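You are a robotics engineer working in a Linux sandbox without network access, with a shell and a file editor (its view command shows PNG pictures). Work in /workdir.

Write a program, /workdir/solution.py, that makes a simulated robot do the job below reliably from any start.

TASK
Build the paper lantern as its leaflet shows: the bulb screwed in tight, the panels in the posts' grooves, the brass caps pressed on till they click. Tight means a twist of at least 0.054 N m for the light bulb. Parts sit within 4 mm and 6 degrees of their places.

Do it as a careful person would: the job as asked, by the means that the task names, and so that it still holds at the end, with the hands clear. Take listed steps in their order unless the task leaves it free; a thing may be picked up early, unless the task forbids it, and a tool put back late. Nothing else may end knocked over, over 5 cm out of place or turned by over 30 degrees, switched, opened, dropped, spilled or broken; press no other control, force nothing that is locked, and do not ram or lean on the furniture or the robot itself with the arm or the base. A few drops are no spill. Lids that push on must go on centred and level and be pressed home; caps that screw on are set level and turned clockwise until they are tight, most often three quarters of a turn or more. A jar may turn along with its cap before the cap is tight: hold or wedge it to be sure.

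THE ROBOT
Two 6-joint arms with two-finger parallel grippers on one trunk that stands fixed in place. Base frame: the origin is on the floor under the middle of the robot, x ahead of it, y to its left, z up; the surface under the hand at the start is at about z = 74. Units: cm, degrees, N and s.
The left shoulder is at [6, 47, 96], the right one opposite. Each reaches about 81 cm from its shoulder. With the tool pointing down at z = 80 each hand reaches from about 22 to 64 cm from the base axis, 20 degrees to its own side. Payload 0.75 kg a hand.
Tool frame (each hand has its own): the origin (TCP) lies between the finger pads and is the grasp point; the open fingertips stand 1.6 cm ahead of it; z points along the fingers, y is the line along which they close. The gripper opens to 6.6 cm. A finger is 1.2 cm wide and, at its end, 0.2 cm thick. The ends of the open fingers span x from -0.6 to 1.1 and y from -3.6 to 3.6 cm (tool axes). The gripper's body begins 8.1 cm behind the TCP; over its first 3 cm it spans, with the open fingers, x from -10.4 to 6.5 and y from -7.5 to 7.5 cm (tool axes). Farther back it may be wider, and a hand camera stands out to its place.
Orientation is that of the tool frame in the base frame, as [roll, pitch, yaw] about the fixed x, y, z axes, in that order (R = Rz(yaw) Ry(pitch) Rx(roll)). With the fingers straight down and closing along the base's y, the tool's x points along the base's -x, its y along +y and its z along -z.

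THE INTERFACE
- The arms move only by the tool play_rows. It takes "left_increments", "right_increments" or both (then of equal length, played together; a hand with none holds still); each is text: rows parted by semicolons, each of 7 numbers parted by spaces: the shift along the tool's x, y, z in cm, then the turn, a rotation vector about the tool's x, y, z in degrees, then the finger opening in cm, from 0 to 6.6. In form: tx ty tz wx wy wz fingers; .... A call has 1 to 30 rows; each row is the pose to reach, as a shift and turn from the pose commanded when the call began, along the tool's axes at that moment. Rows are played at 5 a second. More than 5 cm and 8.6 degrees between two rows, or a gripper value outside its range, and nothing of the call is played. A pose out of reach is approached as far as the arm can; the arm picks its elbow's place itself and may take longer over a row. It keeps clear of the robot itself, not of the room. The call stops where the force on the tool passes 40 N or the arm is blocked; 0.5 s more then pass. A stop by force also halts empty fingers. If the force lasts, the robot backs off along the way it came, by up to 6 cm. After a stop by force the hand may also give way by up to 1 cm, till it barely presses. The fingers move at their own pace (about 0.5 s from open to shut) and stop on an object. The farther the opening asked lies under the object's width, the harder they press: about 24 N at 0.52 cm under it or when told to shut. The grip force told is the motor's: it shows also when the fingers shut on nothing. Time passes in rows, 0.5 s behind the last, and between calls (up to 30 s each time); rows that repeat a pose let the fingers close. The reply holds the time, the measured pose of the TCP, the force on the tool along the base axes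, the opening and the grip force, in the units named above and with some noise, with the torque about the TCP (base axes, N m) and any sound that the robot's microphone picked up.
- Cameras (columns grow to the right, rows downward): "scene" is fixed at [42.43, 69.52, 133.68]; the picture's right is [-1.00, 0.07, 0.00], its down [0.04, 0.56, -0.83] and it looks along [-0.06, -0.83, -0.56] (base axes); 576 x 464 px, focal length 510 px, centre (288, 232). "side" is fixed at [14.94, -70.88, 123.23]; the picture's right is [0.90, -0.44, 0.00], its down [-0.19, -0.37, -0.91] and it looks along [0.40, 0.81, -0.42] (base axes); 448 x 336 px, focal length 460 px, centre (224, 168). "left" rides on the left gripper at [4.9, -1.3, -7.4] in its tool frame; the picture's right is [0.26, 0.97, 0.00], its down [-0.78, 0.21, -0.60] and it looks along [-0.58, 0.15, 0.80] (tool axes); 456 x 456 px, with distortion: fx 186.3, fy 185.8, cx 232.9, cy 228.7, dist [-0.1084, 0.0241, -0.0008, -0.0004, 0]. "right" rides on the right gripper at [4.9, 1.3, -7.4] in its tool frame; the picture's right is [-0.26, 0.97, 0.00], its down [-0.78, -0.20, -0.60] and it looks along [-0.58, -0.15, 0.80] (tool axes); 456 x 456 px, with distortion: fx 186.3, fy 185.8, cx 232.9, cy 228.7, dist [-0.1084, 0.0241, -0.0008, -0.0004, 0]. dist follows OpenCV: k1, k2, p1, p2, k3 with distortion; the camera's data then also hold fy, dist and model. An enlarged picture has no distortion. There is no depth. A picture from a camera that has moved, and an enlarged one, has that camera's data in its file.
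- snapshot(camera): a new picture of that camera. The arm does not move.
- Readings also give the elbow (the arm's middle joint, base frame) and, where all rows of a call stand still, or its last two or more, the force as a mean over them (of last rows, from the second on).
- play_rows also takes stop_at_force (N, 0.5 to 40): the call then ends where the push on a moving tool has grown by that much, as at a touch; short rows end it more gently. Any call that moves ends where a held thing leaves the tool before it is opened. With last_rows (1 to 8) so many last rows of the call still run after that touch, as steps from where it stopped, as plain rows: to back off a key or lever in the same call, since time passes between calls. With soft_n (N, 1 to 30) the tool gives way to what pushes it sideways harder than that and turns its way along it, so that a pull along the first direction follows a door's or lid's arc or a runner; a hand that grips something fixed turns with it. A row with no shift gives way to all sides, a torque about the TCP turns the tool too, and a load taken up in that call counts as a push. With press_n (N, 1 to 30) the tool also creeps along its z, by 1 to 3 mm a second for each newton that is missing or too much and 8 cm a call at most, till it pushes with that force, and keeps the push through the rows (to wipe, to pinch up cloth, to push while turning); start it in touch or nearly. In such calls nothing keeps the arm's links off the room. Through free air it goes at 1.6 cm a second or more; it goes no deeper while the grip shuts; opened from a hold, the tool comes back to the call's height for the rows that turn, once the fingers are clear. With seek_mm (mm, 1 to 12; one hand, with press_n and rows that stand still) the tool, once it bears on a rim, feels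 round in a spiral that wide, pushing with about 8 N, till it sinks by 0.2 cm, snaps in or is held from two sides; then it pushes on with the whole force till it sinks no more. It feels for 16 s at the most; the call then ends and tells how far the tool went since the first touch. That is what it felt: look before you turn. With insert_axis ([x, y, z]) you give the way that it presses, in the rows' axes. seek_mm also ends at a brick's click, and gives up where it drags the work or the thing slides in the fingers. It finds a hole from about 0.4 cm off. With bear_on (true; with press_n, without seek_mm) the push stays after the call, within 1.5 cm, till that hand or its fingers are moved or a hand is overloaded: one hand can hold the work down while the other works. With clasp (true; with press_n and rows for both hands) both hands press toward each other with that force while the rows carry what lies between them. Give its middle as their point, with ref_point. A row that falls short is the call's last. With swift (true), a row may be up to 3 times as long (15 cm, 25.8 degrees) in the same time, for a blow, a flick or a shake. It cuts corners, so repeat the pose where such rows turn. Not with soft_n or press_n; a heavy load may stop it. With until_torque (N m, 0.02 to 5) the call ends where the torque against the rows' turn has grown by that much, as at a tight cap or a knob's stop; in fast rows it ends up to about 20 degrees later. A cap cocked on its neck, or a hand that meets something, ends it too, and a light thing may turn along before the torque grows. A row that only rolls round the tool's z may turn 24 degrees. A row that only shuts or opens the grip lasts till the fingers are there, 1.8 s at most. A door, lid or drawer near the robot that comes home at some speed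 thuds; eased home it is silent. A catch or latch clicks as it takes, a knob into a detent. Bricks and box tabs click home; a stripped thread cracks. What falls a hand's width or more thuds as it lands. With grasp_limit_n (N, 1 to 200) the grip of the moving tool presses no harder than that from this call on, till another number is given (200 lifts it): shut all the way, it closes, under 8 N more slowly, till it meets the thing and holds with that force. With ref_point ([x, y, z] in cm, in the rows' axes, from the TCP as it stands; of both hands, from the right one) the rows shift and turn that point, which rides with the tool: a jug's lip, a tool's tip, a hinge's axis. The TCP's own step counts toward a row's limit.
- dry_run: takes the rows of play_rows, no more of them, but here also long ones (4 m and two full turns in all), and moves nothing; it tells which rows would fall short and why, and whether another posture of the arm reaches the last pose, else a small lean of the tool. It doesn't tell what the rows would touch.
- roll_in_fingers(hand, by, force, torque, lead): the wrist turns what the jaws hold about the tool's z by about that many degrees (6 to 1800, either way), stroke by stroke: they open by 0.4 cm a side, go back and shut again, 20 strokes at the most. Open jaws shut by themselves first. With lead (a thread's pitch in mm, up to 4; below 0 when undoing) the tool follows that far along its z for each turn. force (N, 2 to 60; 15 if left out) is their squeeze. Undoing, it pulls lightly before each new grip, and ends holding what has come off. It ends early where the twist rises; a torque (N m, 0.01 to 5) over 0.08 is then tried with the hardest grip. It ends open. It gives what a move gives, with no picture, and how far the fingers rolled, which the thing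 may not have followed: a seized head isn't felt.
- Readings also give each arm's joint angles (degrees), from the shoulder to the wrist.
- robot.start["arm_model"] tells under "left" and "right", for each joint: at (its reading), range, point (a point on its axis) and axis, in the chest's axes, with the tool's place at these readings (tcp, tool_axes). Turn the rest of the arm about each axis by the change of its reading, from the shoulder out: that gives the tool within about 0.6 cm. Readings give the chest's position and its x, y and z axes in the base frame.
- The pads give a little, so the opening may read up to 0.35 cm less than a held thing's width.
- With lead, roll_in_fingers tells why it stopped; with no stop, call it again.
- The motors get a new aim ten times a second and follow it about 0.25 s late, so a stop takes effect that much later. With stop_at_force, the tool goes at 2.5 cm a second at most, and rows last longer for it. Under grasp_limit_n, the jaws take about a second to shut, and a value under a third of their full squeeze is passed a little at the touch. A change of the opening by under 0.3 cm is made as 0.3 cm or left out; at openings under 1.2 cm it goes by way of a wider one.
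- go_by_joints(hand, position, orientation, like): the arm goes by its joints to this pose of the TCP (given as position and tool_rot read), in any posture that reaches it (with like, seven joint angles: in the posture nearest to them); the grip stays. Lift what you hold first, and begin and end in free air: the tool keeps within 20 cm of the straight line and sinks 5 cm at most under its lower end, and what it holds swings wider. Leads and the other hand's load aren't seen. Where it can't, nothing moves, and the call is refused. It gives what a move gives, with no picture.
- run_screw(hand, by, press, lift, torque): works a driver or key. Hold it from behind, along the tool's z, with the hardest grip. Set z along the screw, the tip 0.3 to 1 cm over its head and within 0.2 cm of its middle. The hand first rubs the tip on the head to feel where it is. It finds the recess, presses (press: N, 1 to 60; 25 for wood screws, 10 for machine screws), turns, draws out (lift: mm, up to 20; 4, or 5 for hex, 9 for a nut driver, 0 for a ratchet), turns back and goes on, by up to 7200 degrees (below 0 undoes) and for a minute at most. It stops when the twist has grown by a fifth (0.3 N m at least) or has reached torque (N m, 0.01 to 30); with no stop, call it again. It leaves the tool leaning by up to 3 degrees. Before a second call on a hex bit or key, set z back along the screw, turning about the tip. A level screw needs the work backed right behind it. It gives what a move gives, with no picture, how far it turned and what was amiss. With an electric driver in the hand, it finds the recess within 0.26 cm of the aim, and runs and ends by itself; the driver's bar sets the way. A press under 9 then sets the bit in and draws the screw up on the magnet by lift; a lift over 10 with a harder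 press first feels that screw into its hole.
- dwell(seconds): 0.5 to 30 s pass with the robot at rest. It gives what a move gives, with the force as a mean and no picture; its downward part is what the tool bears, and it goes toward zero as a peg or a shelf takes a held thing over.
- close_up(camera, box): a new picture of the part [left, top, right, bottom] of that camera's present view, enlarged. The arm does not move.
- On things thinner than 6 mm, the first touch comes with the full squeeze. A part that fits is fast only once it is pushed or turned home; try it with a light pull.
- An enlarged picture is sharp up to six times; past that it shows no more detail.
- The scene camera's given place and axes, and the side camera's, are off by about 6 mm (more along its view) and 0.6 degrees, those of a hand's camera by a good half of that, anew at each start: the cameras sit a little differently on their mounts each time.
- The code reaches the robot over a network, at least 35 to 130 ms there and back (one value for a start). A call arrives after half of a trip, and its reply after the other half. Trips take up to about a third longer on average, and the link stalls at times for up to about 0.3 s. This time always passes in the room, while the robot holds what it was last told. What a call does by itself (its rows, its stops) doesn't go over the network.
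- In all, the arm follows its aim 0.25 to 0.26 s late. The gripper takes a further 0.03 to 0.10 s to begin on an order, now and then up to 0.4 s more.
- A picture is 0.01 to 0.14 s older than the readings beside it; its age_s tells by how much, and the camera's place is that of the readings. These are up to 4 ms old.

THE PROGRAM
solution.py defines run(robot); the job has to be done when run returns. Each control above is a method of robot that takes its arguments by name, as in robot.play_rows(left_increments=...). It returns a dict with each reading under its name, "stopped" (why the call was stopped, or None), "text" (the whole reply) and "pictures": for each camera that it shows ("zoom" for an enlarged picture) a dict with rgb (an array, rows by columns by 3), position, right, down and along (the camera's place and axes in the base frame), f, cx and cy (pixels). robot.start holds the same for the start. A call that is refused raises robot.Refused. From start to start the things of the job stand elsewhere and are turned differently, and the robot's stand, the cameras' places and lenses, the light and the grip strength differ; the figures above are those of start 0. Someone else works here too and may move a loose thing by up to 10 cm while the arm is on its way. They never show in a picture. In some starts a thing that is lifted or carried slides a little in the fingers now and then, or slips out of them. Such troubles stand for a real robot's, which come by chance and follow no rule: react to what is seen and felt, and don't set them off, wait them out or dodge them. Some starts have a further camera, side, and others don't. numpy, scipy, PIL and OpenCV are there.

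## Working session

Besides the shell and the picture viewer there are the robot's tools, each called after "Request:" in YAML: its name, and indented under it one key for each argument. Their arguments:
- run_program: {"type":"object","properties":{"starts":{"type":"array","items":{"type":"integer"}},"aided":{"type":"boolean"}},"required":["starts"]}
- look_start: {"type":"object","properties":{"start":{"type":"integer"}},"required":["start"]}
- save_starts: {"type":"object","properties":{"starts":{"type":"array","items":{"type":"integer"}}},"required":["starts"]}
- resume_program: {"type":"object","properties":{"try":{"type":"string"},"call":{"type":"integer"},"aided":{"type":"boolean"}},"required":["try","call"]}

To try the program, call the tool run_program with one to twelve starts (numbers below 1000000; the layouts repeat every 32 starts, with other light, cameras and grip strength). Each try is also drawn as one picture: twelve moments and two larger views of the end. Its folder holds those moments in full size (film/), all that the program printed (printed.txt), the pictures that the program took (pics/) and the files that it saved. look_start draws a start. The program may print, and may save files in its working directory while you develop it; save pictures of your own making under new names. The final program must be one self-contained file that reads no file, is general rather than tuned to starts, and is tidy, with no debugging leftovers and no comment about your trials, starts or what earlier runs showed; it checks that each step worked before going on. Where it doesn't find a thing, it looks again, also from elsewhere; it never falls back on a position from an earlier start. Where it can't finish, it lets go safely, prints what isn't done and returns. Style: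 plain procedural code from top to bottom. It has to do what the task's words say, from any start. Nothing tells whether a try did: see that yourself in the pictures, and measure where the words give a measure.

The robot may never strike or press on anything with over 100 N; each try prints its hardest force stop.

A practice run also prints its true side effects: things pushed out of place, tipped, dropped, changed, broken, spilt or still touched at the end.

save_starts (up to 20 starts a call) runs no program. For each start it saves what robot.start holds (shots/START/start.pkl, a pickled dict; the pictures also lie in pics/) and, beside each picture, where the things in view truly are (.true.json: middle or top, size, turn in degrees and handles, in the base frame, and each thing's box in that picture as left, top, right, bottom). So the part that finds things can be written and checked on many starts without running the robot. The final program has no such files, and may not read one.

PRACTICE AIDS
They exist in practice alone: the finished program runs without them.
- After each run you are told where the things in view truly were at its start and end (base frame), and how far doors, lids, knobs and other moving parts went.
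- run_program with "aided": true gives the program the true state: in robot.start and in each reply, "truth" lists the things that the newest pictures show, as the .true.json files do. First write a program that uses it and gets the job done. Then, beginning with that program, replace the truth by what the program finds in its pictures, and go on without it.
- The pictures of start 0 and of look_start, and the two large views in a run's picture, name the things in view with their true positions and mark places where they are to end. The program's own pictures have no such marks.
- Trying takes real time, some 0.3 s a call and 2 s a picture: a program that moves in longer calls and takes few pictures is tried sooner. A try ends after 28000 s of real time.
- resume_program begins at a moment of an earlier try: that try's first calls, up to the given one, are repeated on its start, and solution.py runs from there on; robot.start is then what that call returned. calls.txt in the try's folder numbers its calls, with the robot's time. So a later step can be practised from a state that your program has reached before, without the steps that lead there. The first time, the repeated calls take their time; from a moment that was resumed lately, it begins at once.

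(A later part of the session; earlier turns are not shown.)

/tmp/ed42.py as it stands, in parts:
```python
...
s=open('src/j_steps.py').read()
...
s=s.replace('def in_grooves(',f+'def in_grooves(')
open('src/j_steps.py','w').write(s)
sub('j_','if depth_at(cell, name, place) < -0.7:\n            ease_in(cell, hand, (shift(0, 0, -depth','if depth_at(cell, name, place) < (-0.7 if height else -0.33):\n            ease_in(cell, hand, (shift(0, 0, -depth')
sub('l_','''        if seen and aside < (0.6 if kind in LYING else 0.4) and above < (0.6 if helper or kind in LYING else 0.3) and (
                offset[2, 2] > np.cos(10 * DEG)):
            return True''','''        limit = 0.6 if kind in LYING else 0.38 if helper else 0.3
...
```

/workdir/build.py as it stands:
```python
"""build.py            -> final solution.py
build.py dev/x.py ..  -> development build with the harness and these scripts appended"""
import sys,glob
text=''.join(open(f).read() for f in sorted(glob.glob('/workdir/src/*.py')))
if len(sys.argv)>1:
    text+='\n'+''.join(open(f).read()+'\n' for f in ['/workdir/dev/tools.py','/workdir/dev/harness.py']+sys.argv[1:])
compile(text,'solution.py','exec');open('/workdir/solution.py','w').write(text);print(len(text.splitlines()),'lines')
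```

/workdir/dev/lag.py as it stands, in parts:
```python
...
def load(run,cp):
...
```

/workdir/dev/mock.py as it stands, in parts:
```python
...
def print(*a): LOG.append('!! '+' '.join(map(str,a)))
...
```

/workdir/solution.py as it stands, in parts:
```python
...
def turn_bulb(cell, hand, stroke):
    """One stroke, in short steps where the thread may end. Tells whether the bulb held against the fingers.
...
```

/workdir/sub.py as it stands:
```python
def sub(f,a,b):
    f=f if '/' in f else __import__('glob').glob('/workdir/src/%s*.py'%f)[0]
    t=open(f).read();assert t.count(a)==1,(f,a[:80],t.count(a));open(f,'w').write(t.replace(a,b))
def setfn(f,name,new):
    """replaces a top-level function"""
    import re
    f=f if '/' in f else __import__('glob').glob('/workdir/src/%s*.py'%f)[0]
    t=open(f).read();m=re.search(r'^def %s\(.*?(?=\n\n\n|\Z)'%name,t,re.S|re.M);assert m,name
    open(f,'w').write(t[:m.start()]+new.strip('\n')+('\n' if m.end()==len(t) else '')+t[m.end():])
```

```bash
cd /workdir && ls runs/068_start216/pics | sed -n 400,404p; cat runs/068_start216/pics/$(ls runs/068_start216/pics | grep json | sed -n 200p); echo; grep -n "def locate_lost" -A32 solution.py; grep -n "def lose" -A22 solution.py
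```

```text
728_zoom.png
729_zoom.json
729_zoom.png
730_zoom.json
730_zoom.png
{"position": [50.34, -9.36, 91.42], "right": [0.039, 0.9344, 0.354], "down": [0.7154, -0.2735, 0.6429], "along": [0.6976, 0.2283, -0.6792], "f": 1040.3, "cx": 250.5, "cy": 690.4, "age_s": 0.033}
1640:def locate_lost(cell):
1641-    """Seeks each lost part where it last rested, near where it was lost, and then anywhere."""
1642-    for name, spot in sorted(cell["lost"].items()):
1643-        if not (find_turned(cell) if name == "base" else name in cell["rested"] and has_fallen_back(cell, name)):
1644-            insist(kind_of(name) in LOOKALIKES and not (find_parts(cell, [name], spot, 5) and find_parts(cell, [name])),
1645-                   f"{name} is not found")
1646-        cell["fitted"] = {key: part for key, part in cell["fitted"].items() if cell["parents"][part]}
1647-        if name in cell["unread"]:
1648-            read_grooves(cell)
1649-
1650-
1651-def check_places(cell, names):
1652-    """Looks with the fixed cameras whether parts are still where they were, and seeks those that are not."""
1653-    for name in names:
1654-        points, quality = round_about(corners_of(cell, name), 1.5), None
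1655-        inner = (corners_of(cell, name) + corners_of(cell, name).mean(0)) / 2
1656-        for camera in fixed_cameras(cell):
1657-            if not quality and in_sight(cell, camera, inner, name).mean() > 0.7:
1658-                quality = look(cell, camera, [name], points)[name]
1659-        if quality == 0:
1660-            lose(cell, name)
1661-    locate_lost(cell)
1662-
1663-
1664-def make_sure_of(cell, name):
1665-    """Looks whether a fitted part is still at its seat, and notes that it has to be sought if it is not."""
1666-    parent = cell["parents"][name]
1667-    loosen(cell, name, leeway_of(cell, name))
1668-    if sharpen(cell, name, parent, shape_of(name)["boxes"][0], 0.1, [parent, name], rounds=3)[name] == 0:
1669-        lose(cell, name)
1670-    insist(name not in cell["lost"], f"{name} is not seen at its seat")
1671-
1672-
620:def lose(cell, name):
621-    """Notes that a part has to be sought. One that has left a hand is put out of the way, under that spot."""
622-    if cell["parents"][name] in HANDS:
623-        set_frame(cell, name, shift(*pose_of(cell, name)[:2, 3], TABLE * (name == "base")), doubt(1, 1))
624-    elif cell["parents"][name]:
625-        cell["rested"][name] = cell["poses"][name], cell["parents"][name]
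626-    cell["lost"][name] = np.r_[pose_of(cell, name)[:2, 3], TABLE]
627-
628-
629-def copy_of(cell):
630-    """A cell that can be changed without changing this one."""
631-    return dict(cell, doubt=cell["doubt"].copy(), arms={hand: dict(cell["arms"][hand]) for hand in HANDS},
632-                **{key: dict(cell[key]) for key in ("poses", "parents", "slots", "angles", "lost", "unread")})
633-
634-
635-def parts(cell, *kinds):
636-    return [name for name in cell["poses"] if kind_of(name) in (kinds or SHAPES)]
637-
638-
639-def joints(cell, hand):
640-    return cell["arms"][hand]["read"] + cell["angles"][hand + " offsets"] + cell["angles"][hand + " slack"]
641-
642-
```

```bash
cd /workdir && cat > dev/where.py <<'E'
import glob,json,os,sys
import numpy as np
from PIL import Image
run=sys.argv[1]; t0=float(sys.argv[2])
T={int(l.split()[0]):float(l.split()[1]) for l in open('runs/%s/calls.txt'%run).read().splitlines()}
fixed={c:np.array(json.load(open('runs/%s/pics/000_%s.json'%(run,c)))['position']) for c in('scene','side') if os.path.exists('runs/%s/pics/000_%s.json'%(run,c))}
out=[]
for p in sorted(glob.glob('runs/%s/pics/*.json'%run)):
    n=int(os.path.basename(p).split('_')[0])
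    if n==0 or T.get(n,0)<t0: continue
    d=json.load(open(p)); w,h=Image.open(p[:-4]+'png').size
    ray=np.array(d['along'])+np.array(d['right'])*(w/2-d['cx'])/d['f']+np.array(d['down'])*(h/2-d['cy'])/d['f']
    o=np.array(d['position']); cam=[c for c in fixed if np.linalg.norm(fixed[c]-o)<0.5]
    cam=cam[0][:2] if cam else 'H'
    if cam=='H' and o[2]>93: continue
    q=o+ray*(74.8-o[2])/ray[2]
    if cam=='H': out.append('%d(%.0fs z%.0f):%.0f,%.0f'%(n,T[n],o[2],q[0],q[1]))
print(' '.join(out))
E
for a in "216 780" "218 850" "219 760" "224 830" "225 800"; do set -- $a; echo == $1; python3 dev/where.py 068_start$1 $2; done
```

```text
== 216
429(781s z91):-286,175 436(799s z91):-147,96 445(821s z91):19,13 455(830s z91):265,-163 463(840s z91):-3454,2235 470(855s z91):24,16 478(873s z91):10,106 482(878s z91):334,-192 491(890s z91):-648,388 504(912s z86):53,-8 524(945s z82):25,-14 529(954s z83):14,-16 562(998s z89):38,-10 568(1006s z88):39,-11 570(1018s z89):39,-13 575(1022s z89):38,-12 578(1025s z82):38,-12 586(1041s z83):50,-14 621(1114s z89):37,17 628(1120s z89):36,17 630(1124s z88):36,22 636(1136s z88):36,20 639(1138s z89):36,19 648(1148s z89):35,18 651(1155s z89):35,22 658(1167s z88):36,21 661(1176s z85):36,21 669(1193s z85):37,16 705(1251s z82):57,-3 710(1256s z83):61,6 713(1260s z83):24,-9 718(1265s z82):36,-11 721(1270s z82):36,-12 726(1271s z89):56,-4 728(1271s z91):57,-4 729(1272s z91):55,-11 733(1272s z85):38,-17 738(1274s z86):40,-13
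== 218
447(908s z91):257,362 450(908s z91):-633,-3120 457(917s z91):76,217 465(929s z91):36,19 504(1001s z89):57,-21 522(1028s z84):48,-12 532(1056s z88):36,10 537(1062s z89):35,10 539(1072s z88):44,3 544(1078s z88):45,3 547(1083s z80):46,6 552(1089s z82):49,25 582(1144s z87):41,-19 588(1161s z87):41,-22 591(1165s z88):48,-11 596(1178s z88):48,-13 598(1180s z84):47,-12 603(1189s z84):45,-5 631(1230s z88):37,-23 636(1238s z87):37,-25 639(1242s z87):47,-17 644(1252s z87):49,-18 647(1257s z84):50,-19 653(1267s z84):55,-21 681(1309s z88):64,10 686(1310s z89):65,10 688(1311s z89):59,7 694(1313s z88):58,7 696(1313s z83):57,9 701(1315s z84):59,4
== 219
393(764s z89):91,90 397(775s z89):47,64 415(801s z89):51,12 449(854s z91):54,13 457(863s z92):65,-6 482(909s z89):51,-16 495(932s z89):50,-15 497(934s z83):107,-58 517(964s z81):38,-12 522(975s z83):34,-4 554(1027s z89):36,24 557(1037s z89):37,23 558(1037s z89):36,17 560(1039s z86):36,18 565(1043s z86):40,21 596(1094s z88):36,12 602(1101s z89):36,11 611(1115s z92):-208,171 630(1144s z87):26,-8 637(1152s z88):29,-9 640(1153s z88):36,-2 647(1154s z88):35,-5 649(1154s z82):34,-6 655(1156s z83):36,3
== 224
479(907s z90):54,-16 493(931s z90):52,-13 497(935s z82):100,-19 517(978s z85):30,-9 523(985s z86):26,-9 550(1031s z88):63,-6 551(1039s z88):61,-9 552(1041s z88):63,0 554(1042s z89):43,23 559(1049s z89):44,24 570(1072s z93):156,169 593(1108s z88):33,1 600(1123s z88):32,3 603(1126s z88):41,-12 610(1138s z88):40,-11 612(1140s z82):39,-10 619(1154s z83):48,-12 651(1194s z80):62,-1 661(1213s z81):75,10 663(1216s z82):39,5 668(1222s z80):43,-10 671(1223s z81):41,-8 680(1231s z83):52,-6 682(1232s z83):61,-27 687(1233s z81):51,-20 689(1233s z82):52,-19 696(1235s z83):59,-25
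== 225
432(809s z86):62,-11 464(859s z89):56,-38 488(902s z81):43,-28 493(907s z83):39,-19 523(963s z82):37,-19 528(969s z83):42,-9 530(977s z83):69,-25 536(982s z82):62,-33 538(984s z82):62,-33 543(994s z83):69,-25 572(1040s z82):39,-30 577(1046s z83):30,-24 611(1098s z85):42,5 619(1107s z86):45,1 621(1110s z86):46,-6 626(1117s z85):43,-1 628(1121s z86):43,-1 637(1132s z86):46,-6 639(1135s z86):46,-4 645(1142s z85):43,0 647(1145s z86):43,1 655(1154s z86):46,-4 657(1166s z86):43,-4 663(1175s z85):42,2 665(1177s z86):43,2 673(1185s z86):45,-3 675(1192s z86):42,-7 681(1198s z85):41,-1 683(1201s z86):41,-1 690(1218s z86):42,-6 692(1220s z86):42,-6 697(1226s z86):41,-1 699(1229s z86):41,-1 707(1236s z85):42,-6 710(1237s z86):48,-2 717(1239s z85):41,-2 719(1240s z86):41,-2 726(1241s z86):47,-2
```

```bash
cd /workdir && cat > dev/pn.py <<'E'
import sys,glob
from PIL import Image,ImageDraw
cols,size=int(sys.argv[1]),int(sys.argv[2])
items=[]
for a in sys.argv[3:]:
    run,ns=a.split(':')
    for n in ns.split(','):
        items+=[(run[-3:],n,p) for p in glob.glob('runs/%s/pics/%03d_*.png'%(run,int(n)))]
o=Image.new('RGB',(cols*size,-(-len(items)//cols)*size))
for i,(r,n,p) in enumerate(items):
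    m=Image.open(p).convert('RGB'); k=size/max(m.size); m=m.resize((int(m.width*k),int(m.height*k)),Image.LANCZOS); ImageDraw.Draw(m).text((3,3),r+' #'+n,fill=(255,255,0)); o.paste(m,(size*(i%cols),size*(i//cols)))
o.save('/tmp/m.png')
E
python3 dev/pn.py 8 170 068_start216:562,568,570,575,621,628,630,636,639,648,651,658,726,728,729,733 068_start218:532,537,539,544,582,588,591,596,631,636,639,644,681,686,688,694
```

```text
(no output)
```

View /tmp/m.png

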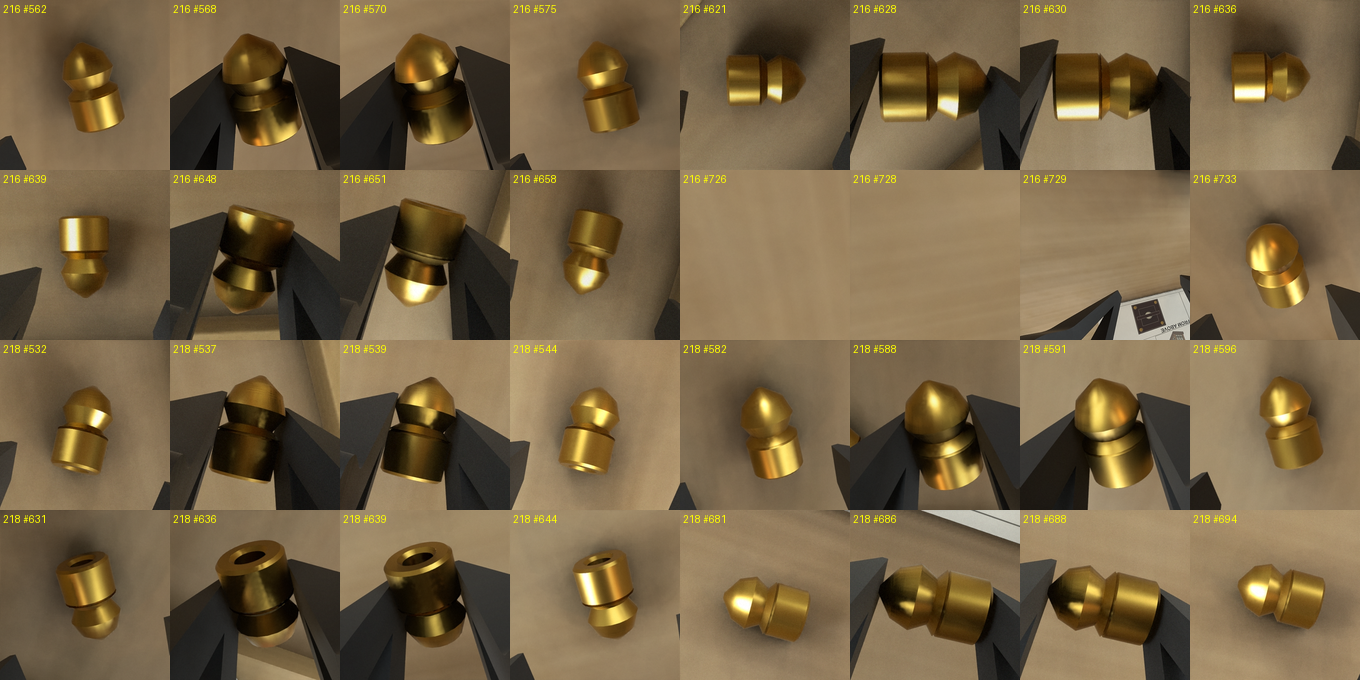

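```bash
cd /workdir && python3 dev/where.py 068_start218 300 | tr ' ' '\n' | tail -n 90 | head -40 | tr '\n' ' '; python3 dev/pn.py 10 136 068_start216:705,710,713,718,721,722,723,724,730,733 068_start218:522,523,524,525,526,527,528,529,530,531 068_start219:596,602,630,637,640,647,649,655,517,522 068_start224:517,523,550,551,552,554,651,661,663,668 068_start225:611,619,626,628,637,645,647,655,663,665,673,681,683,690,697,699,707,717,719,726
```

```text
322(634s z91):31,10 327(643s z92):27,-32 332(655s z91):69,-8 339(666s z88):58,-3 342(669s z92):36,1 345(688s z91):47,8 350(697s z92):99,4 354(713s z91):36,-34 360(727s z88):36,-20 363(734s z92):27,-9 376(761s z91):77,5 382(773s z88):52,3 385(787s z92):37,-8 398(805s z91):126,465 419(844s z91):283,479 447(908s z91):257,362 450(908s z91):-633,-3120 457(917s z91):76,217 465(929s z91):36,19 504(1001s z89):57,-21 
```

View /tmp/m.png

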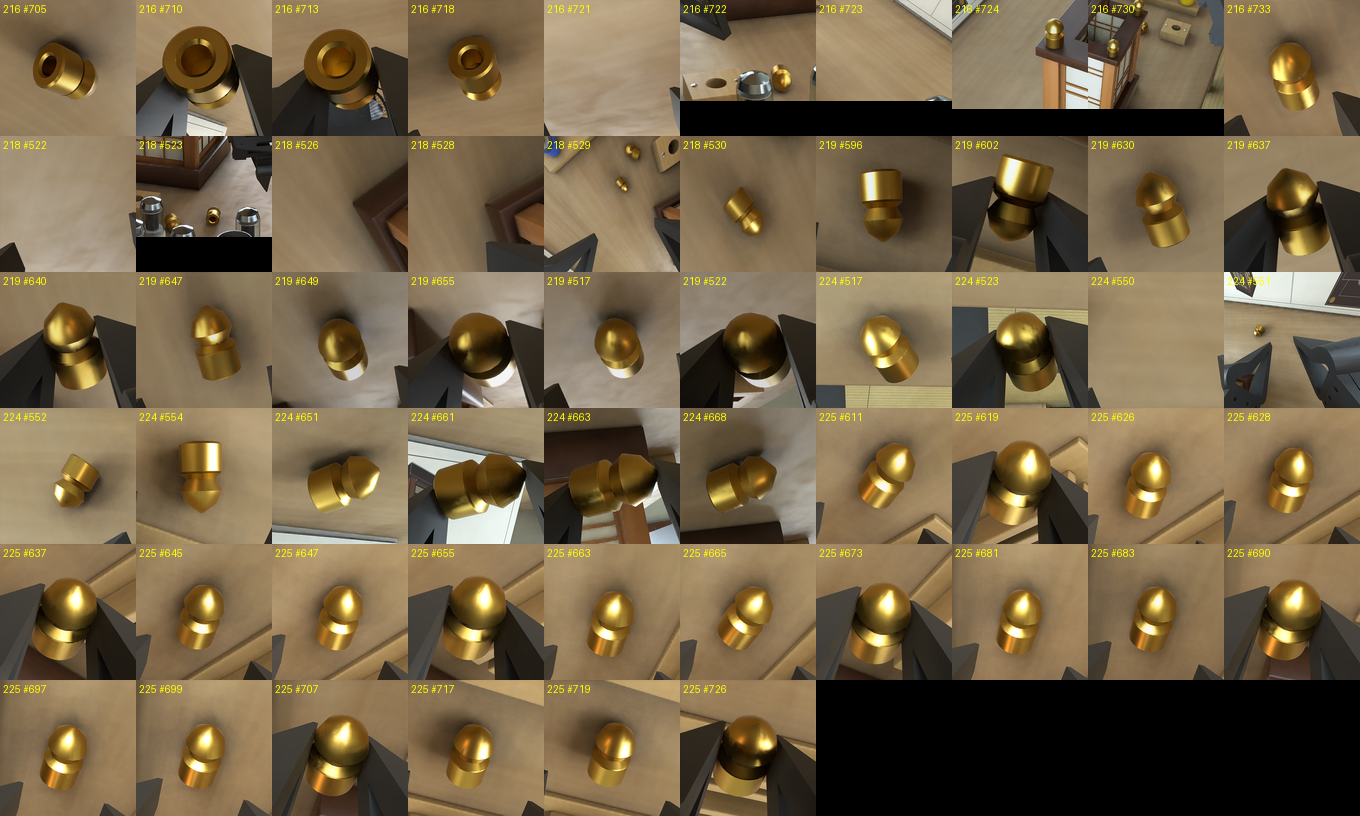

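```bash
cd /workdir && grep -n "def screw_bulb" -B45 -A50 solution.py | cut -d- -f2- | cut -c1-125
```

```text
            let_go(cell, hand, goal, doubt(0.1, 4), "base")
            return
        ease_in(cell, hand, (shift(0, 0, 3) @ seat(cell, goal), 0 * Z))
    raise RuntimeError("the bulb does not go into its socket")


def free_stroke(cell, hand, place):
    """The longest turn of the wrist, upright over a place, that has room: its angle and the tool's first pose."""
    rolls = np.arange(-150, 151, 10) * DEG
    qs = posture(shoulder(cell, hand), place @ tool_turn(0, 0)) + np.zeros((len(rolls), 1))
    qs[:, 5] = rolls
    tools = forward(shoulder(cell, hand), qs)
    free = (joint_room(qs) > 0) & (clearance(cell, hand, shift(0, 0, -1.2) @ tools, 5.4, room(cell, ["bulb"])) > 0.8)
    length, _, first = max((np.argmin(np.r_[free[k:k + 19], False]), -abs(k - 6), k) for k in range(len(rolls)))
    return (length - 1) * 10 * DEG, tools[first]


def roll_wrist(cell, hand, angle, hold=0):
    """Turns the last joint alone. Gives the robot's reply."""
    angles = np.r_[np.linspace(0, angle, int(abs(angle) / (15 * DEG)) + 2)[1:], [angle] * hold]
    return play(cell, hand, cell["arms"][hand]["aim"] + np.outer(angles, np.eye(6)[5]))


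def turn_bulb(cell, hand, stroke):
    """One stroke, in short steps where the thread may end. Tells whether the bulb held against the fingers.

    The hand bears down while it turns; otherwise the thread would lift the base and turn it along.
    """
    arm = cell["arms"][hand]
    arm.update(goal=joints(cell, hand), trim=np.zeros(6))
    push(cell, hand, [(pose_of(cell, hand), -3 * Z)])
    first, width, felt = arm["aim"][5], arm["width"], 0
    step = (cell["poses"]["bulb"][2, 3] - BULB_TIGHT - 0.15) / BULB_LEAD * 2 * np.pi
    while felt < 2 and first + stroke - arm["aim"][5] > 2 * DEG:
        step = min(max(step, 20 * DEG) if not felt else 6 * DEG, first + stroke - arm["aim"][5])
        reply = roll_wrist(cell, hand, step, hold=1)
        slipped = bool(reply["stopped"]) or arm["width"] < width - 0.35
        felt, step = 2 * slipped + (felt + 1) * (reply[hand + "_ft_torque"][2] > 0.11), 0
    eased = arm["aim"] + give(cell, hand, link_poses(shoulder(cell, hand), joints(cell, hand)), 4 * Z)
    play(cell, hand, eased[None])
    set_fingers(cell, hand, 5.4)
    roll_wrist(cell, hand, first - arm["aim"][5])
    return felt >= 2


2314:def screw_bulb(cell):
    """Turns the bulb stroke by stroke, till it is down on its socket and the wrist feels it hold."""
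    locate_lost(cell)
    if "bulb" not in cell["fitted"].values():
        return
    over = shift(*apply(pose_of(cell, "bulb"), (0, 0, 5.6)))
    hand = max(HANDS, key=lambda hand: free_stroke(cell, hand, over)[0] + joint_room(
        posture(shoulder(cell, hand), over @ tool_turn(0, 0)) * (1, 1, 1, 1, 1, 0)))
    stroke, tool = free_stroke(cell, hand, over)
    insist(stroke > 0, "there is no room to turn the bulb")
    reach_for(cell, hand, "bulb", inverse(pose_of(cell, "bulb")) @ tool, 3.6)
    holds, idle = 0, 0
    for _ in range(int(14 * np.pi / stroke)):
        tool[:3, 3] = apply(pose_of(cell, "bulb"), (0, 0, 5.4))
        miss = pose_of(cell, hand)[:3, 3] - tool[:3, 3]
        if np.hypot(*miss[:2]) > 0.2 or abs(miss[2]) > 0.5:
            settle(cell, hand, tool, 0.2, tries=2)
        set_fingers(cell, hand, 0, grasp_limit_n=min(12 + 2 * idle, 16))
        insist(cell["arms"][hand]["width"] > 2.5, "the bulb is not between the fingers")
        holds = (holds + 1) * turn_bulb(cell, hand, stroke)
        loosen(cell, "base", doubt((0.1, 0.1, 0), (0, 0, 3)))
        loosen(cell, "bulb", doubt((0.02, 0.02, 0.2), (1.5, 1.5, 0)))
        seen = sharpen(cell, "bulb", "base", [(0, 0, 7)], 0.06, ["base", "bulb"])
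        if seen["base"] == 0 and not find_turned(cell):
            lose(cell, "base")
        insist(seen["bulb"] and not cell["lost"], "the bulb is not seen on the base")
        above = cell["poses"]["bulb"][2, 3] - BULB_TIGHT
        idle += above < 0.1
        if holds and above < 0.14 * holds:
            go_straight(cell, hand, shift(0, 0, BACK) @ pose_of(cell, hand))
            return
    raise RuntimeError("the bulb does not get tight")


# ---------------------------------------------------------------- the posts

def tipped_post(hole, side, inset, height):
    """A post that leans toward one corner of its hole, its lowest point inset from that corner and at a height."""
    lowest = np.r_[0.8 * side, 0]
    lean = from_twist(np.r_[0, 0, 0, 8 * DEG * unit(np.cross(Z, lowest))])
    return hole @ shift(*(0.8 - inset) * side, height) @ lean @ shift(*-lowest)


def tipping_sides(cell, hand, hole):
    """The two corners of a hole that lie toward the hand, the one that leaves the arm more room first."""
    toward = CORNERS[np.argsort(CORNERS @ (inverse(hole) @ tool_for(cell, hand, hole))[:2, 2])[:2]]
    tools = tool_for(cell, hand, np.array([tipped_post(hole, side, 0.3, 1.6) for side in toward]))
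    bend = joint_room(posture(shoulder(cell, hand), tools))
    free = clearance(cell, hand, tools, 1.6, room(cell)) + np.minimum(10 * bend, 1)
    return toward[np.argsort(-free)[[0, int(free.min() > 0.5)]]]
```

```bash
cd /workdir && grep -n "def press_caps" -B32 -A32 solution.py | cut -d- -f2- | cut -c1-125
```

```text
    let_sway(cell)
    reach_for(cell, hand, name, grip @ shift(0, 0, -1), 0.5)
    set_fingers(cell, hand, opening)
    tool = pose_of(cell, name) @ grip
    push(cell, hand, [(tool, 1.5 * tool[:3, 2])], 0.5)
    rest, against = apply(tool, TIPS), np.zeros(3)
    for force in range(5, 33, 3):
        stopped = push(cell, hand, [(shift(*against) @ tool, -force * Z)], 0.6)["stopped"]
        drift = apply(pose_of(cell, hand), TIPS) - rest
        if cell["snaps"] > snaps or stopped or drift[2] < -0.9:
            break
        against = np.clip(against - drift * (0.7, 0.7, 0), -1, 1)
    if drift[2] < -0.7:
        restate_aim(cell, hand)
    else:
        push(cell, hand, [(tool, 0 * Z)], 1.0)
    set_fingers(cell, hand, 2.6)
    go_straight(cell, hand, tool @ shift(0, 0, -3))


def cap_gap(cell, name):
    """Looks how high a cap stands over the frame."""
    cell["poses"][name] = shift(0, 0, PLATE + 0.1 - cell["poses"][name][2, 3]) @ cell["poses"][name]
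    let_sway(cell)
    loosen(cell, name, doubt((0.02, 0.02, 0.15), 1))
    seen = sharpen(cell, name, "frame", [(0, 0, 0)], 0.025, ["frame", name], nearest_free_hand(cell, name), rounds=3)
    if seen[name] == 0:
        lose(cell, name)
    insist(not cell["lost"], f"{name} is not seen on its pin")
    return cell["poses"][name][2, 3] - PLATE


2636:def press_caps(cell):
    """Presses on the caps till as many have been heard to snap as have been set, and they are seen to be down.

    A knock on the frame may pop off caps that were fast, so where snaps are missing any of them is doubtful.
    """
    locate_lost(cell)
    caps = [name for (kind, _), name in cell["fitted"].items() if kind == "cap"]
    presses = dict.fromkeys(caps, 0)
    if not caps:
        return
    for attempt in range(4 + 3 * len(caps)):
        heard, name = cell["snaps"] >= len(caps), caps[-1]
        if attempt or heard:
            excess = {cap: cap_gap(cell, cap) - min(0.085 + 0.015 * count, 1 if heard else 0.09 * count - 0.1)
                      for cap, count in presses.items() if count or cap == name or not heard}
            name = max(excess, key=excess.get)
            if excess[name] < 0:
                cell["snaps"] = len(caps)
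                return
        bear_on_cap(cell, name)
        presses[name] += 1
    raise RuntimeError("a cap has not clicked")


# ---------------------------------------------------------------- a site where the arms can build
# The base seldom lies where all its sides can be reached. It is too heavy for an outstretched arm to
# lift, so it is slid to a better site, once what is in the way has been moved.

HOPELESS = 100.0


def imagine_built(cell, site, kind):
    """The cell as it will be, with the base at a site, when the parts of a kind have their turn."""
```

```bash
cd /workdir && grep -n "RELAY_COST\|LAST_RESORT" solution.py | head -20; awk '/^def ease\(/,/^def best_regrip/' solution.py | cut -c1-125 | head -190
```

```text
1748:LAST_RESORT = 15.0
1785:    cost = ((lean - 15 * DEG) / (35 * DEG)) ** 2 + LAST_RESORT * (skew != 0)
1831:    costs = (np.maximum(15 - bend, 0) / 8) ** 2 + (lean / 70) ** 4 + LAST_RESORT * ((bend < 1) | (lean > 78))
1875:    result[place[best], grip[best]] = score[best] - (np.maximum(1.2 - free, 0) / 0.6) ** 2 - LAST_RESORT * (free < 0.1)
1948:RELAY_COST = 3.5
2163:    return np.max(results, 0) - RELAY_COST
2170:        enough = best[0] > np.max(taking) - (3 + further) * RELAY_COST or np.max(taking) == -np.inf
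2177:                worth = np.maximum(worth, onward_ease(later, name, places, places, worth - RELAY_COST, LIFT))
2194:    return scores[k, grip] - 2 * RELAY_COST, hand, grip, places[k]
2206:    costs = (2 * RELAY_COST, 5 * RELAY_COST) if kind in RESTS else (LAST_RESORT + 2 * RELAY_COST, np.inf)
2228:        if kind in RESTS and score < -1.5 * RELAY_COST:
2230:        elif holder and score < -LAST_RESORT and cell["regripped"].count(name) < (2 if passable else 8):
2232:        elif not holder and score < -LAST_RESORT:
2722:    for bodies, wanted, cost in hindrances + [(body_of(cell, name), 1.0, RELAY_COST) for name in loose_parts(cell)]:
2787:        yield best_clearing(cell, name, path)[0] if name == "frame" else best_taking(cell, name) - RELAY_COST
2792:        yield -RELAY_COST - np.linalg.norm((path[-1] - path[0])[:3, 3]) / 8
2809:        cost = 20 if name == "frame" else RELAY_COST if best_taking(cell, name) > -np.inf else HOPELESS
2813:    return sites, scores + RELAY_COST * np.isclose(sites, pose_of(cell, "base")).all((1, 2))
2819:    stuck = [name for name in parts(cell, *RESTS) if best_taking(cell, name) < -LAST_RESORT]
2922:    set_base(cell, site if sum(wall_eases(cell, here)) < sum(wall_eases(cell, site)) - 2 * RELAY_COST else here)
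def ease(cell, hand, name, places, state, before, rise=LIFT, most=1200):
    """For each place of a part and each grip, how easily a hand comes and goes there, added to an ease before.

    Only the most promising at each place are tried for room; with most = 0, what stands in the way is disregarded.
    """
    grips, widths = GRIPS[kind_of(name)][state], GRIPS[kind_of(name)]["width"]
    if holder_of(cell, name):
        grips, widths = inverse(cell["poses"][name])[None], np.array([cell["arms"][hand]["width"]])
    result = np.zeros((len(places), len(grips))) + before
    slant, down = np.abs(places[:, 2, :3] @ grips[:, :3, 1].T), places[:, 2, :3] @ grips[:, :3, 2].T < -0.2
    level = slant < (0.6 if len(grips) == 1 else SLANT.get(kind_of(name), 0.12))
    place, grip = np.nonzero(np.isfinite(result) & down & level)
    batches = np.array_split(np.array([place, grip]), len(place) // 5000 + 1, axis=1)
    least_elbow = 25 * DEG if state == "taken" else 35 * DEG
    reach = np.concatenate([reach_ease(cell, hand, places[at] @ grips[by], rise, least_elbow) for at, by in batches])
    score = result[place, grip] + reach - (slant[place, grip] / 0.25) ** 2
    best = np.lexsort((-score, place))
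    best = best[np.isfinite(score[best])]
    rank = np.arange(len(best)) - np.searchsorted(place[best], place[best])
    best = best[np.argsort(2 * np.log1p(rank) - score[best])][:30 * most or None]
    free = np.full(len(best), 1.5)
    if most:
        free = passing_room(cell, hand, name, places[place[best]] @ grips[grip[best]], widths[grip[best]], rise, most)
    best, free = best[free > -0.3], free[free > -0.3]
    result[:] = -np.inf
    result[place[best], grip[best]] = score[best] - (np.maximum(1.2 - free, 0) / 0.6) ** 2 - LAST_RESORT * (free < 0.1)
    return result


def as_if_loose(cell, name):
    return dict(cell, parents={**cell["parents"], name: None})


def lift_for(cell, name):
    """How far a part has to be lifted to be free."""
    return RISE[kind_of(name)] if cell["parents"][name] == "base" else LIFT


def ease_of_taking(cell, hand, name):
    """For each grip, how easily a hand takes a part where it is. Grips like those tried before count less."""
    if holder_of(cell, name):
        return np.array([0 if holder_of(cell, name) == hand else -np.inf])
    grips, pose = GRIPS[kind_of(name)], pose_of(cell, name)
    repeats = sum(np.linalg.norm((pose @ grips["taken"] - tool) * (3, 3, 3, 1), axis=(1, 2)) < 2
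                  for by, tool in cell["tried"] if by == hand and np.linalg.norm((tool - pose)[:3, 3]) < 15)
    return ease(cell, hand, name, pose[None], "taken", -grips["cost"] - 3 * repeats, lift_for(cell, name))[0]


def best_move(cell, name, places, costs=0, rise=LIFT):
    """The easiest way to carry a part to one of the places: its ease, the hand, the grip's and the place's index."""
    moves = []
    for hand in HANDS:
        before = ease_of_taking(cell, hand, name) - np.reshape(costs, (-1, 1))
        scores = ease(cell, hand, name, places, "held", before, rise)
        place, grip = np.unravel_index(np.argmax(scores), scores.shape)
        moves.append((scores[place, grip], hand, grip, place))
    return max(moves, key=lambda move: move[0])


# ---------------------------------------------------------------- where the parts belong, in the base's axes

GROOVE_TOP = POST_TOP - BASE_TOP
OVER_PINS = GROOVE_TOP + 2.6
BULB_TIGHT, BULB_LEAD = 3.04, 0.28


def post_place(corner):
    """A post at a corner, its grooves facing its neighbours."""
    return shift(*PITCH * CORNERS[corner], HOLE_FLOOR) @ turn_z(np.pi + corner * np.pi / 2)


def panel_place(side, flip=0, along=0, across=0, height=0, swing=0, end=1):
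    """A panel on a side. One of its ends is shifted toward its post and outward; the other swings out."""
    return (turn_z(side * np.pi / 2) @ shift(end * (PANEL_HALF + along), PITCH + across, BASE_TOP + height)
            @ turn_z(-end * swing) @ shift(-end * PANEL_HALF, 0, 0) @ turn_z(flip * np.pi))


# In the leaflet's order: for each seat of a kind, the poses at which a hand may let go of the part.
GOALS = {"bulb": [shift(0, 0, SOCKET_TOP - 0.9) @ turn_z(all_round(24))],
         "post": [post_place(corner)[None] for corner in range(4)],
         "panel": [panel_place(side, np.arange(6) % 2, height=np.repeat([0, 2, 4], 2)) for side in range(4)],
         "frame": [shift(0, 0, POST_TOP) @ turn_z(all_round(4))],
         "cap": [shift(x, y, POST_TOP + PLATE) @ turn_z(all_round(24)) for x, y in PITCH * CORNERS]}
RISE = {"bulb": LIFT, "post": LIFT, "panel": OVER_PINS, "frame": LIFT, "cap": 3.0}


def seat(cell, local):
    """Carries a pose, or a stack of them, from the base's axes to the room's."""
    return pose_of(cell, "base") @ local


def drop_costs(goals):
    return goals[:, 2, 3] - goals[0, 2, 3]


# ---------------------------------------------------------------- taking, carrying and letting go

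WEIGHT = {"frame": 1.0, "base": 6.5}
RELAY_COST = 3.5
TABLE_EDGE = -8.0
RESTS = {"cap": np.r_[turn_z(all_round(12)) @ LYING["cap"], turn_z(all_round(12))],
         "bulb": turn_z(all_round(12)) @ LYING["bulb"], "frame": turn_z(all_round(12))}


def go_to(cell, hand, tool, **options):
    """Brings the tool to a pose through free air, with the other arm out of the way."""
    q = posture(shoulder(cell, hand), tool)
    make_room(cell, hand, [q])
    insist(travel(cell, hand, q, **options) or (
        travel(cell, OTHER[hand], PARKED[OTHER[hand]]) and travel(cell, hand, q, **options)), "no free way")


def widest_opening(cell, hand, name, tool, width):
    """An opening that leaves the fingers as much room outside as inside."""
    spares = np.arange(SPARE, 2.3, 0.2)
    free = clearance(cell, hand, np.array([tool] * len(spares)), width + spares, room(cell, [name]))
    return min(6.6, width + spares[np.argmax(np.minimum(free + 0.1, spares / 2) + 0.05 * spares)])


def off_table(cell, hand, tool):
    """The least shift upward that keeps the fingertips off the table at a tool's pose."""
    gap = gaps(finger_bodies(tool[None], cell["arms"][hand]["width"]), box_list(GROUND[:1]))[0]
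    return shift(0, 0, max(0.03 - gap, 0))


def reach_for(cell, hand, name, grip, width):
    """Looks at a part once more from close by and puts the open fingers round it."""
    planned = pose_of(cell, name) @ grip
    go_to(cell, hand, planned @ shift(0, 0, -BACK), opening=widest_opening(cell, hand, name, planned, width), hold=1)
    seen = sharpen(cell, name, hand, [grip[:3, 3]], 0.12, [name], rounds=3)[name]
    if seen == 0 or (not seen and cell["parents"][name] is None):
        lose(cell, name)
    insist(seen, f"{name} is not where it was")
    tool = pose_of(cell, name) @ grip
    insist(np.linalg.norm(tool - planned) < 1.5, f"{name} has moved")
    tool = off_table(cell, hand, tool) @ tool
    make_room(cell, hand, [posture(shoulder(cell, hand), tool)])
    settle(cell, hand, tool @ shift(0, 0, -2.8), 0.25)
    settle(cell, hand, tool, 0.2, tries=2)
    insist(np.linalg.norm((pose_of(cell, hand) - tool)[:3, 3]) < 1, "the fingers have met something")
    if borne(cell, hand):
        cell["arms"][hand]["trim"] = np.zeros(6)
        go_straight(cell, hand, shift(0, 0, max((pose_of(cell, hand) - tool)[2, 3], 0) + 0.05) @ tool)


def shut_on(cell, hand, name, grip):
    """Shuts the fingers on the part between them, which is then taken to move with the hand."""
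    holding = GRIPS[kind_of(name)]
    taken, held = holding["taken"][grip], holding["held"][grip]
    tool = pose_of(cell, name) @ taken
    set_fingers(cell, hand, 0, grasp_limit_n=holding["squeeze"])
    miss = to_twist(inverse(pose_of(cell, hand)) @ tool) * (1, 0, 1, 0, 1, 0)
    if cell["parents"][name] in (None, "racks"):
        cell["rested"][name] = cell["poses"][name], cell["parents"][name]
    set_frame(cell, name, from_twist(miss) @ inverse(held), doubt(0.01, 0.1), hand)
    loosen(cell, name, slide_doubt(cell, name, 0.15, 2))
    if kind_of(name) in LYING:
        askew = max(abs(held[2, 1]), abs(taken[2, 1] - held[2, 1]))
        loosen(cell, name, doubt(0.03, (2, 2, 4 + 30 * askew * (askew < 0.7)), held))
    cell["arms"][hand].update(holds=name, lift=WEIGHT.get(name, 0))


def take_hold(cell, hand, name, grip):
    taken, width = (GRIPS[kind_of(name)][key][grip] for key in ("taken", "width"))
    cell["tried"] = cell["tried"][-3:] + [(hand, pose_of(cell, name) @ taken)]
    reach_for(cell, hand, name, taken, width)
    shut_on(cell, hand, name, grip)


def lift(cell, hand, rise):
    """Lifts what the hand has taken, and looks how it sits in the fingers."""
    go_straight(cell, hand, shift(0, 0, rise) @ pose_of(cell, hand), 1.2, hold=1)
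    line_up(cell, hand, None, shape_of(cell["arms"][hand]["holds"])["boxes"][0], 0.25)


def pick_up(cell, hand, name, grip):
    rise = lift_for(cell, name)
    take_hold(cell, hand, name, grip)
    lift(cell, hand, rise)
    cell["tried"] = []


def let_go(cell, hand, pose, covariance, parent=None):
    """Opens the fingers and draws back. The part is taken to be at this pose."""
    arm = cell["arms"][hand]
    name, tool = arm["holds"], pose_of(cell, hand)
    arm.update(holds=None, lift=0)
    set_frame(cell, name, pose, covariance, parent)
    set_fingers(cell, hand, widest_opening(cell, hand, name, tool, arm["width"] + 0.2))
    go_straight(cell, hand, tool @ shift(0, 0, -BACK))
```

```bash
cd /workdir && cat dev/s_full.py | head -70; grep -n -i "roll\|torque" runs/067_start202/log.txt | head -30
```

```text
_survey=survey
def survey(cell):
    try: _survey(cell)
    finally:
        if 'base' in cell['poses'] and 'racks' in cell['poses']: compare(cell)
    checkpoint(cell,'surveyed')
import inspect
def caller(n=2): return sys._getframe(n).f_code.co_name
_push=push
def push(c,h,s,*a,**k):
    r=_push(c,h,s,*a,**k)
    if caller()=='bear_on_cap': say('  press tips mm',((apply(pose_of(c,h),TIPS)-apply(s[-1][0],TIPS))*10).round(1),apply(pose_of(c,h),TIPS),'F',s[-1][1],'read',c['arms'][h]['force'],'w',c['arms'][h]['width'],r[h+'_grasp_force'])
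    return r
traced('roll_wrist',None,lambda r,c,h,a,**k:('%.0f'%(a/DEG),'tq',r[h+'_ft_torque'][2],'w',r[h+'_width'],'g',r[h+'_grasp_force'],'Fz',r[h+'_force'][2],'z',r[h+'_position'][2]))
traced('turn_bulb',lambda c,h,s:('bulb z %.2f'%c['poses']['bulb'][2,3],'base',brief(pose_of(c,'base'))),lambda r,*a:(r,))
traced('watch_base',None,lambda r,c,h:(r and round(r,2),brief(pose_of(c,'base'))))
traced('find_turned',None,lambda r,c:(r,))
traced('is_at',None,lambda r,c,*a,**k:(a[0],r))
traced('pressing_pose',None,lambda r,c,n:(r[0],'opening',r[2],'x',r[1][:3,0],'y',r[1][:3,1],'z',r[1][:3,2]))
traced('cap_gap',None,lambda r,c,n:(n,'gap mm %.2f'%(10*r),'sd %.3f'%point_doubt(c,'frame',n,[(0,0,0)]),'snaps',c['snaps']))
traced('keep_site',lambda c,s:('site',brief(s),'base',brief(pose_of(c,'base'))))
traced('regrip',lambda c,h,g,p:(h,brief(p),lean_of(p@inverse(c['poses'][held(c,h)])),'->',lean_of(p@GRIPS[kind_of(held(c,h))]['taken'][g])))
traced('make_sure_of',lambda c,n,*a:(n,))
_op=opening_point
def opening_point(c,h,way,o):
    k=_op(c,h,way,o)
    if k: say('  opening',h,'%.1f->%.1f'%(c['arms'][h]['width'],o),'at',k,'of',len(way))
    return k
run=guarded(run)
225:[152 318s]   -> roll_wrist 170 tq 0.03 w 3.38 g 12.40 Fz 5.30 z 83.30
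226:[155 324s]   -> roll_wrist -170 tq 0.03 w 5.38 g 0.00 Fz 1.10 z 83.15
231:[160 331s]   -> roll_wrist 170 tq 0.04 w 3.39 g 11.70 Fz 4.10 z 82.93
232:[163 336s]   -> roll_wrist -170 tq -0.01 w 5.40 g 0.00 Fz 0.10 z 82.78
237:[167 343s]   -> roll_wrist 170 tq -0.04 w 3.28 g 11.00 Fz 2.00 z 82.57
238:[170 348s]   -> roll_wrist -170 tq 0.00 w 5.37 g 0.00 Fz 0.60 z 82.57
243:[174 355s]   -> roll_wrist 170 tq -0.02 w 3.28 g 10.60 Fz 3.00 z 82.40
244:[177 360s]   -> roll_wrist -170 tq 0.04 w 5.37 g 0.10 Fz 1.00 z 82.36
249:[181 367s]   -> roll_wrist 170 tq 0.05 w 3.24 g 12.50 Fz 3.40 z 82.20
250:[184 372s]   -> roll_wrist -170 tq 0.01 w 5.43 g 0.10 Fz 0.10 z 82.00
255:[189 378s]   -> roll_wrist 54 tq 0.10 w 3.38 g 12.30 Fz 6.40 z 82.51
256:[190 380s]   -> roll_wrist 20 tq 0.05 w 3.38 g 12.00 Fz 5.80 z 82.49
257:[191 381s]   -> roll_wrist 20 tq 0.04 w 3.38 g 12.10 Fz 6.00 z 82.48
258:[192 382s]   -> roll_wrist 20 tq 0.04 w 3.38 g 12.10 Fz 3.70 z 82.46
259:[193 383s]   -> roll_wrist 20 tq 0.00 w 3.38 g 12.40 Fz 5.80 z 82.44
260:[194 384s]   -> roll_wrist 20 tq 0.00 w 3.38 g 12.00 Fz 5.30 z 82.43
261:[195 385s]   -> roll_wrist 16 tq 0.04 w 3.38 g 12.40 Fz 4.40 z 82.42
262:[198 390s]   -> roll_wrist -170 tq 0.05 w 5.38 g 0.00 Fz -0.40 z 82.31
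267:[202 395s]   -> roll_wrist 20 tq 0.08 w 3.31 g 14.40 Fz 6.60 z 82.28
268:[203 396s]   -> roll_wrist 20 tq 0.06 w 3.31 g 14.70 Fz 5.40 z 82.27
269:[204 397s]   -> roll_wrist 20 tq 0.14 w 3.31 g 14.60 Fz 7.10 z 82.25
270:[205 398s]   -> roll_wrist 6 tq 0.33 w 3.30 g 14.20 Fz 4.70 z 82.23
271:[208 402s]   -> roll_wrist -66 tq 0.03 w 5.40 g 0.10 Fz 1.50 z 82.22
```

```bash
cd /workdir && python3 - <<'E'
import glob,re
import numpy as np
rows=[]
for f in sorted(glob.glob('runs/0[56][0-9]_start*/log.txt')):
    if f[5:8] not in('053','059','064','067'): continue
    R=[(float(m[1]),float(m[2]),float(m[3])) for m in re.finditer(r'roll_wrist (-?\d+) tq (-?[\d.]+) w ([\d.]+)',open(f).read())]
    F=[r for r in R if r[0]>0]
    if not F: continue
    free=np.median([r[1] for r in F[:-2]])
    rows.append((max(r[1] for r in F[-2:])-free,f[5:17],free,[(int(a),t) for a,t,w in F[-5:]]))
rows.sort()
print(len(rows))
for r in rows[:12]: print('%.2f'%r[0],r[1],'free %.2f'%r[2],r[3])
E
```

```text
48
0.11 059_start158 free 0.03 [(20, 0.05), (20, 0.03), (20, 0.04), (20, 0.13), (6, 0.14)]
0.11 067_start210 free 0.03 [(20, 0.01), (20, 0.05), (20, 0.03), (20, 0.14), (6, 0.12)]
0.12 053_start147 free 0.02 [(20, 0.06), (20, 0.2), (6, 0.09), (20, 0.13), (6, 0.14)]
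0.12 059_start156 free 0.02 [(20, 0.04), (20, 0.02), (20, 0.01), (20, 0.14), (6, 0.14)]
0.13 053_start148 free 0.02 [(20, 0.03), (20, 0.02), (20, 0.04), (20, 0.15), (6, 0.14)]
0.14 067_start203 free 0.04 [(20, 0.01), (20, 0.04), (20, 0.03), (20, 0.18), (6, 0.13)]
0.14 053_start154 free 0.03 [(20, 0.03), (20, 0.04), (20, 0.04), (20, 0.16), (6, 0.17)]
0.15 064_start191 free 0.00 [(15, -0.03), (20, 0.01), (20, 0.0), (20, 0.12), (6, 0.15)]
0.15 064_start198 free 0.03 [(20, 0.03), (20, 0.06), (20, 0.08), (20, 0.14), (6, 0.18)]
0.15 064_start187 free 0.02 [(20, -0.02), (20, 0.01), (20, 0.06), (20, 0.17), (6, 0.13)]
0.16 053_start149 free 0.03 [(20, 0.07), (19, 0.1), (20, 0.02), (20, 0.19), (6, 0.19)]
0.16 053_start152 free 0.04 [(20, 0.03), (20, 0.09), (6, 0.17), (20, 0.2), (6, 0.16)]
```

```bash
cd /workdir && PYTHONPATH=/workdir python3 - <<'E'
from sub import *
sub('j_','"""One stroke, in short steps where the thread may end. Tells whether the bulb held against the fingers.','"""One stroke, in short steps where the thread may end. Tells whether the bulb held, and the last twist felt.')
sub('j_','first, width, felt = arm["aim"][5], arm["width"], 0\n','first, width, felt, twist = arm["aim"][5], arm["width"], 0, 0\n')
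sub('j_','''        slipped = bool(reply["stopped"]) or arm["width"] < width - 0.35
        felt, step = 2 * slipped + (felt + 1) * (reply[hand + "_ft_torque"][2] > 0.11), 0
''','''        twist, slipped = reply[hand + "_ft_torque"][2], bool(reply["stopped"]) or arm["width"] < width - 0.35
        felt, step = 2 * slipped + (felt + 1) * (twist > 0.11), 0
''')
sub('j_','    return felt >= 2\n','    return felt >= 2, twist\n')
sub('j_','        holds = (holds + 1) * turn_bulb(cell, hand, stroke)\n','        held, twist = turn_bulb(cell, hand, stroke)\n        holds = (holds + 1) * held\n')
sub('j_','''        if holds and above < 0.14 * holds:
''','''        if holds and above < 0.14 * holds:
            print(f"The bulb holds against a twist of {twist:.2f} N m.")
''')
E
python3 build.py && diff /tmp/solution_068.py solution.py; grep -n "^def twist\|^twist" solution.py; awk 'length>120' solution.py | wc -l; python3 -m py_compile solution.py && cp solution.py /tmp/solution_069.py && md5sum solution.py
```

```text
3149 lines
2293c2293
<     """One stroke, in short steps where the thread may end. Tells whether the bulb held against the fingers.
---
>     """One stroke, in short steps where the thread may end. Tells whether the bulb held, and the last twist felt.
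2300c2300
<     first, width, felt = arm["aim"][5], arm["width"], 0
---
>     first, width, felt, twist = arm["aim"][5], arm["width"], 0, 0
2305,2306c2305,2306
<         slipped = bool(reply["stopped"]) or arm["width"] < width - 0.35
<         felt, step = 2 * slipped + (felt + 1) * (reply[hand + "_ft_torque"][2] > 0.11), 0
---
>         twist, slipped = reply[hand + "_ft_torque"][2], bool(reply["stopped"]) or arm["width"] < width - 0.35
>         felt, step = 2 * slipped + (felt + 1) * (twist > 0.11), 0
2311c2311
<     return felt >= 2
---
>     return felt >= 2, twist
2333c2333,2334
<         holds = (holds + 1) * turn_bulb(cell, hand, stroke)
---
>         held, twist = turn_bulb(cell, hand, stroke)
>         holds = (holds + 1) * held
2342a2344
>             print(f"The bulb holds against a twist of {twist:.2f} N m.")
0
af776b02ab5c949f12260aff072fb5d3  solution.py
```

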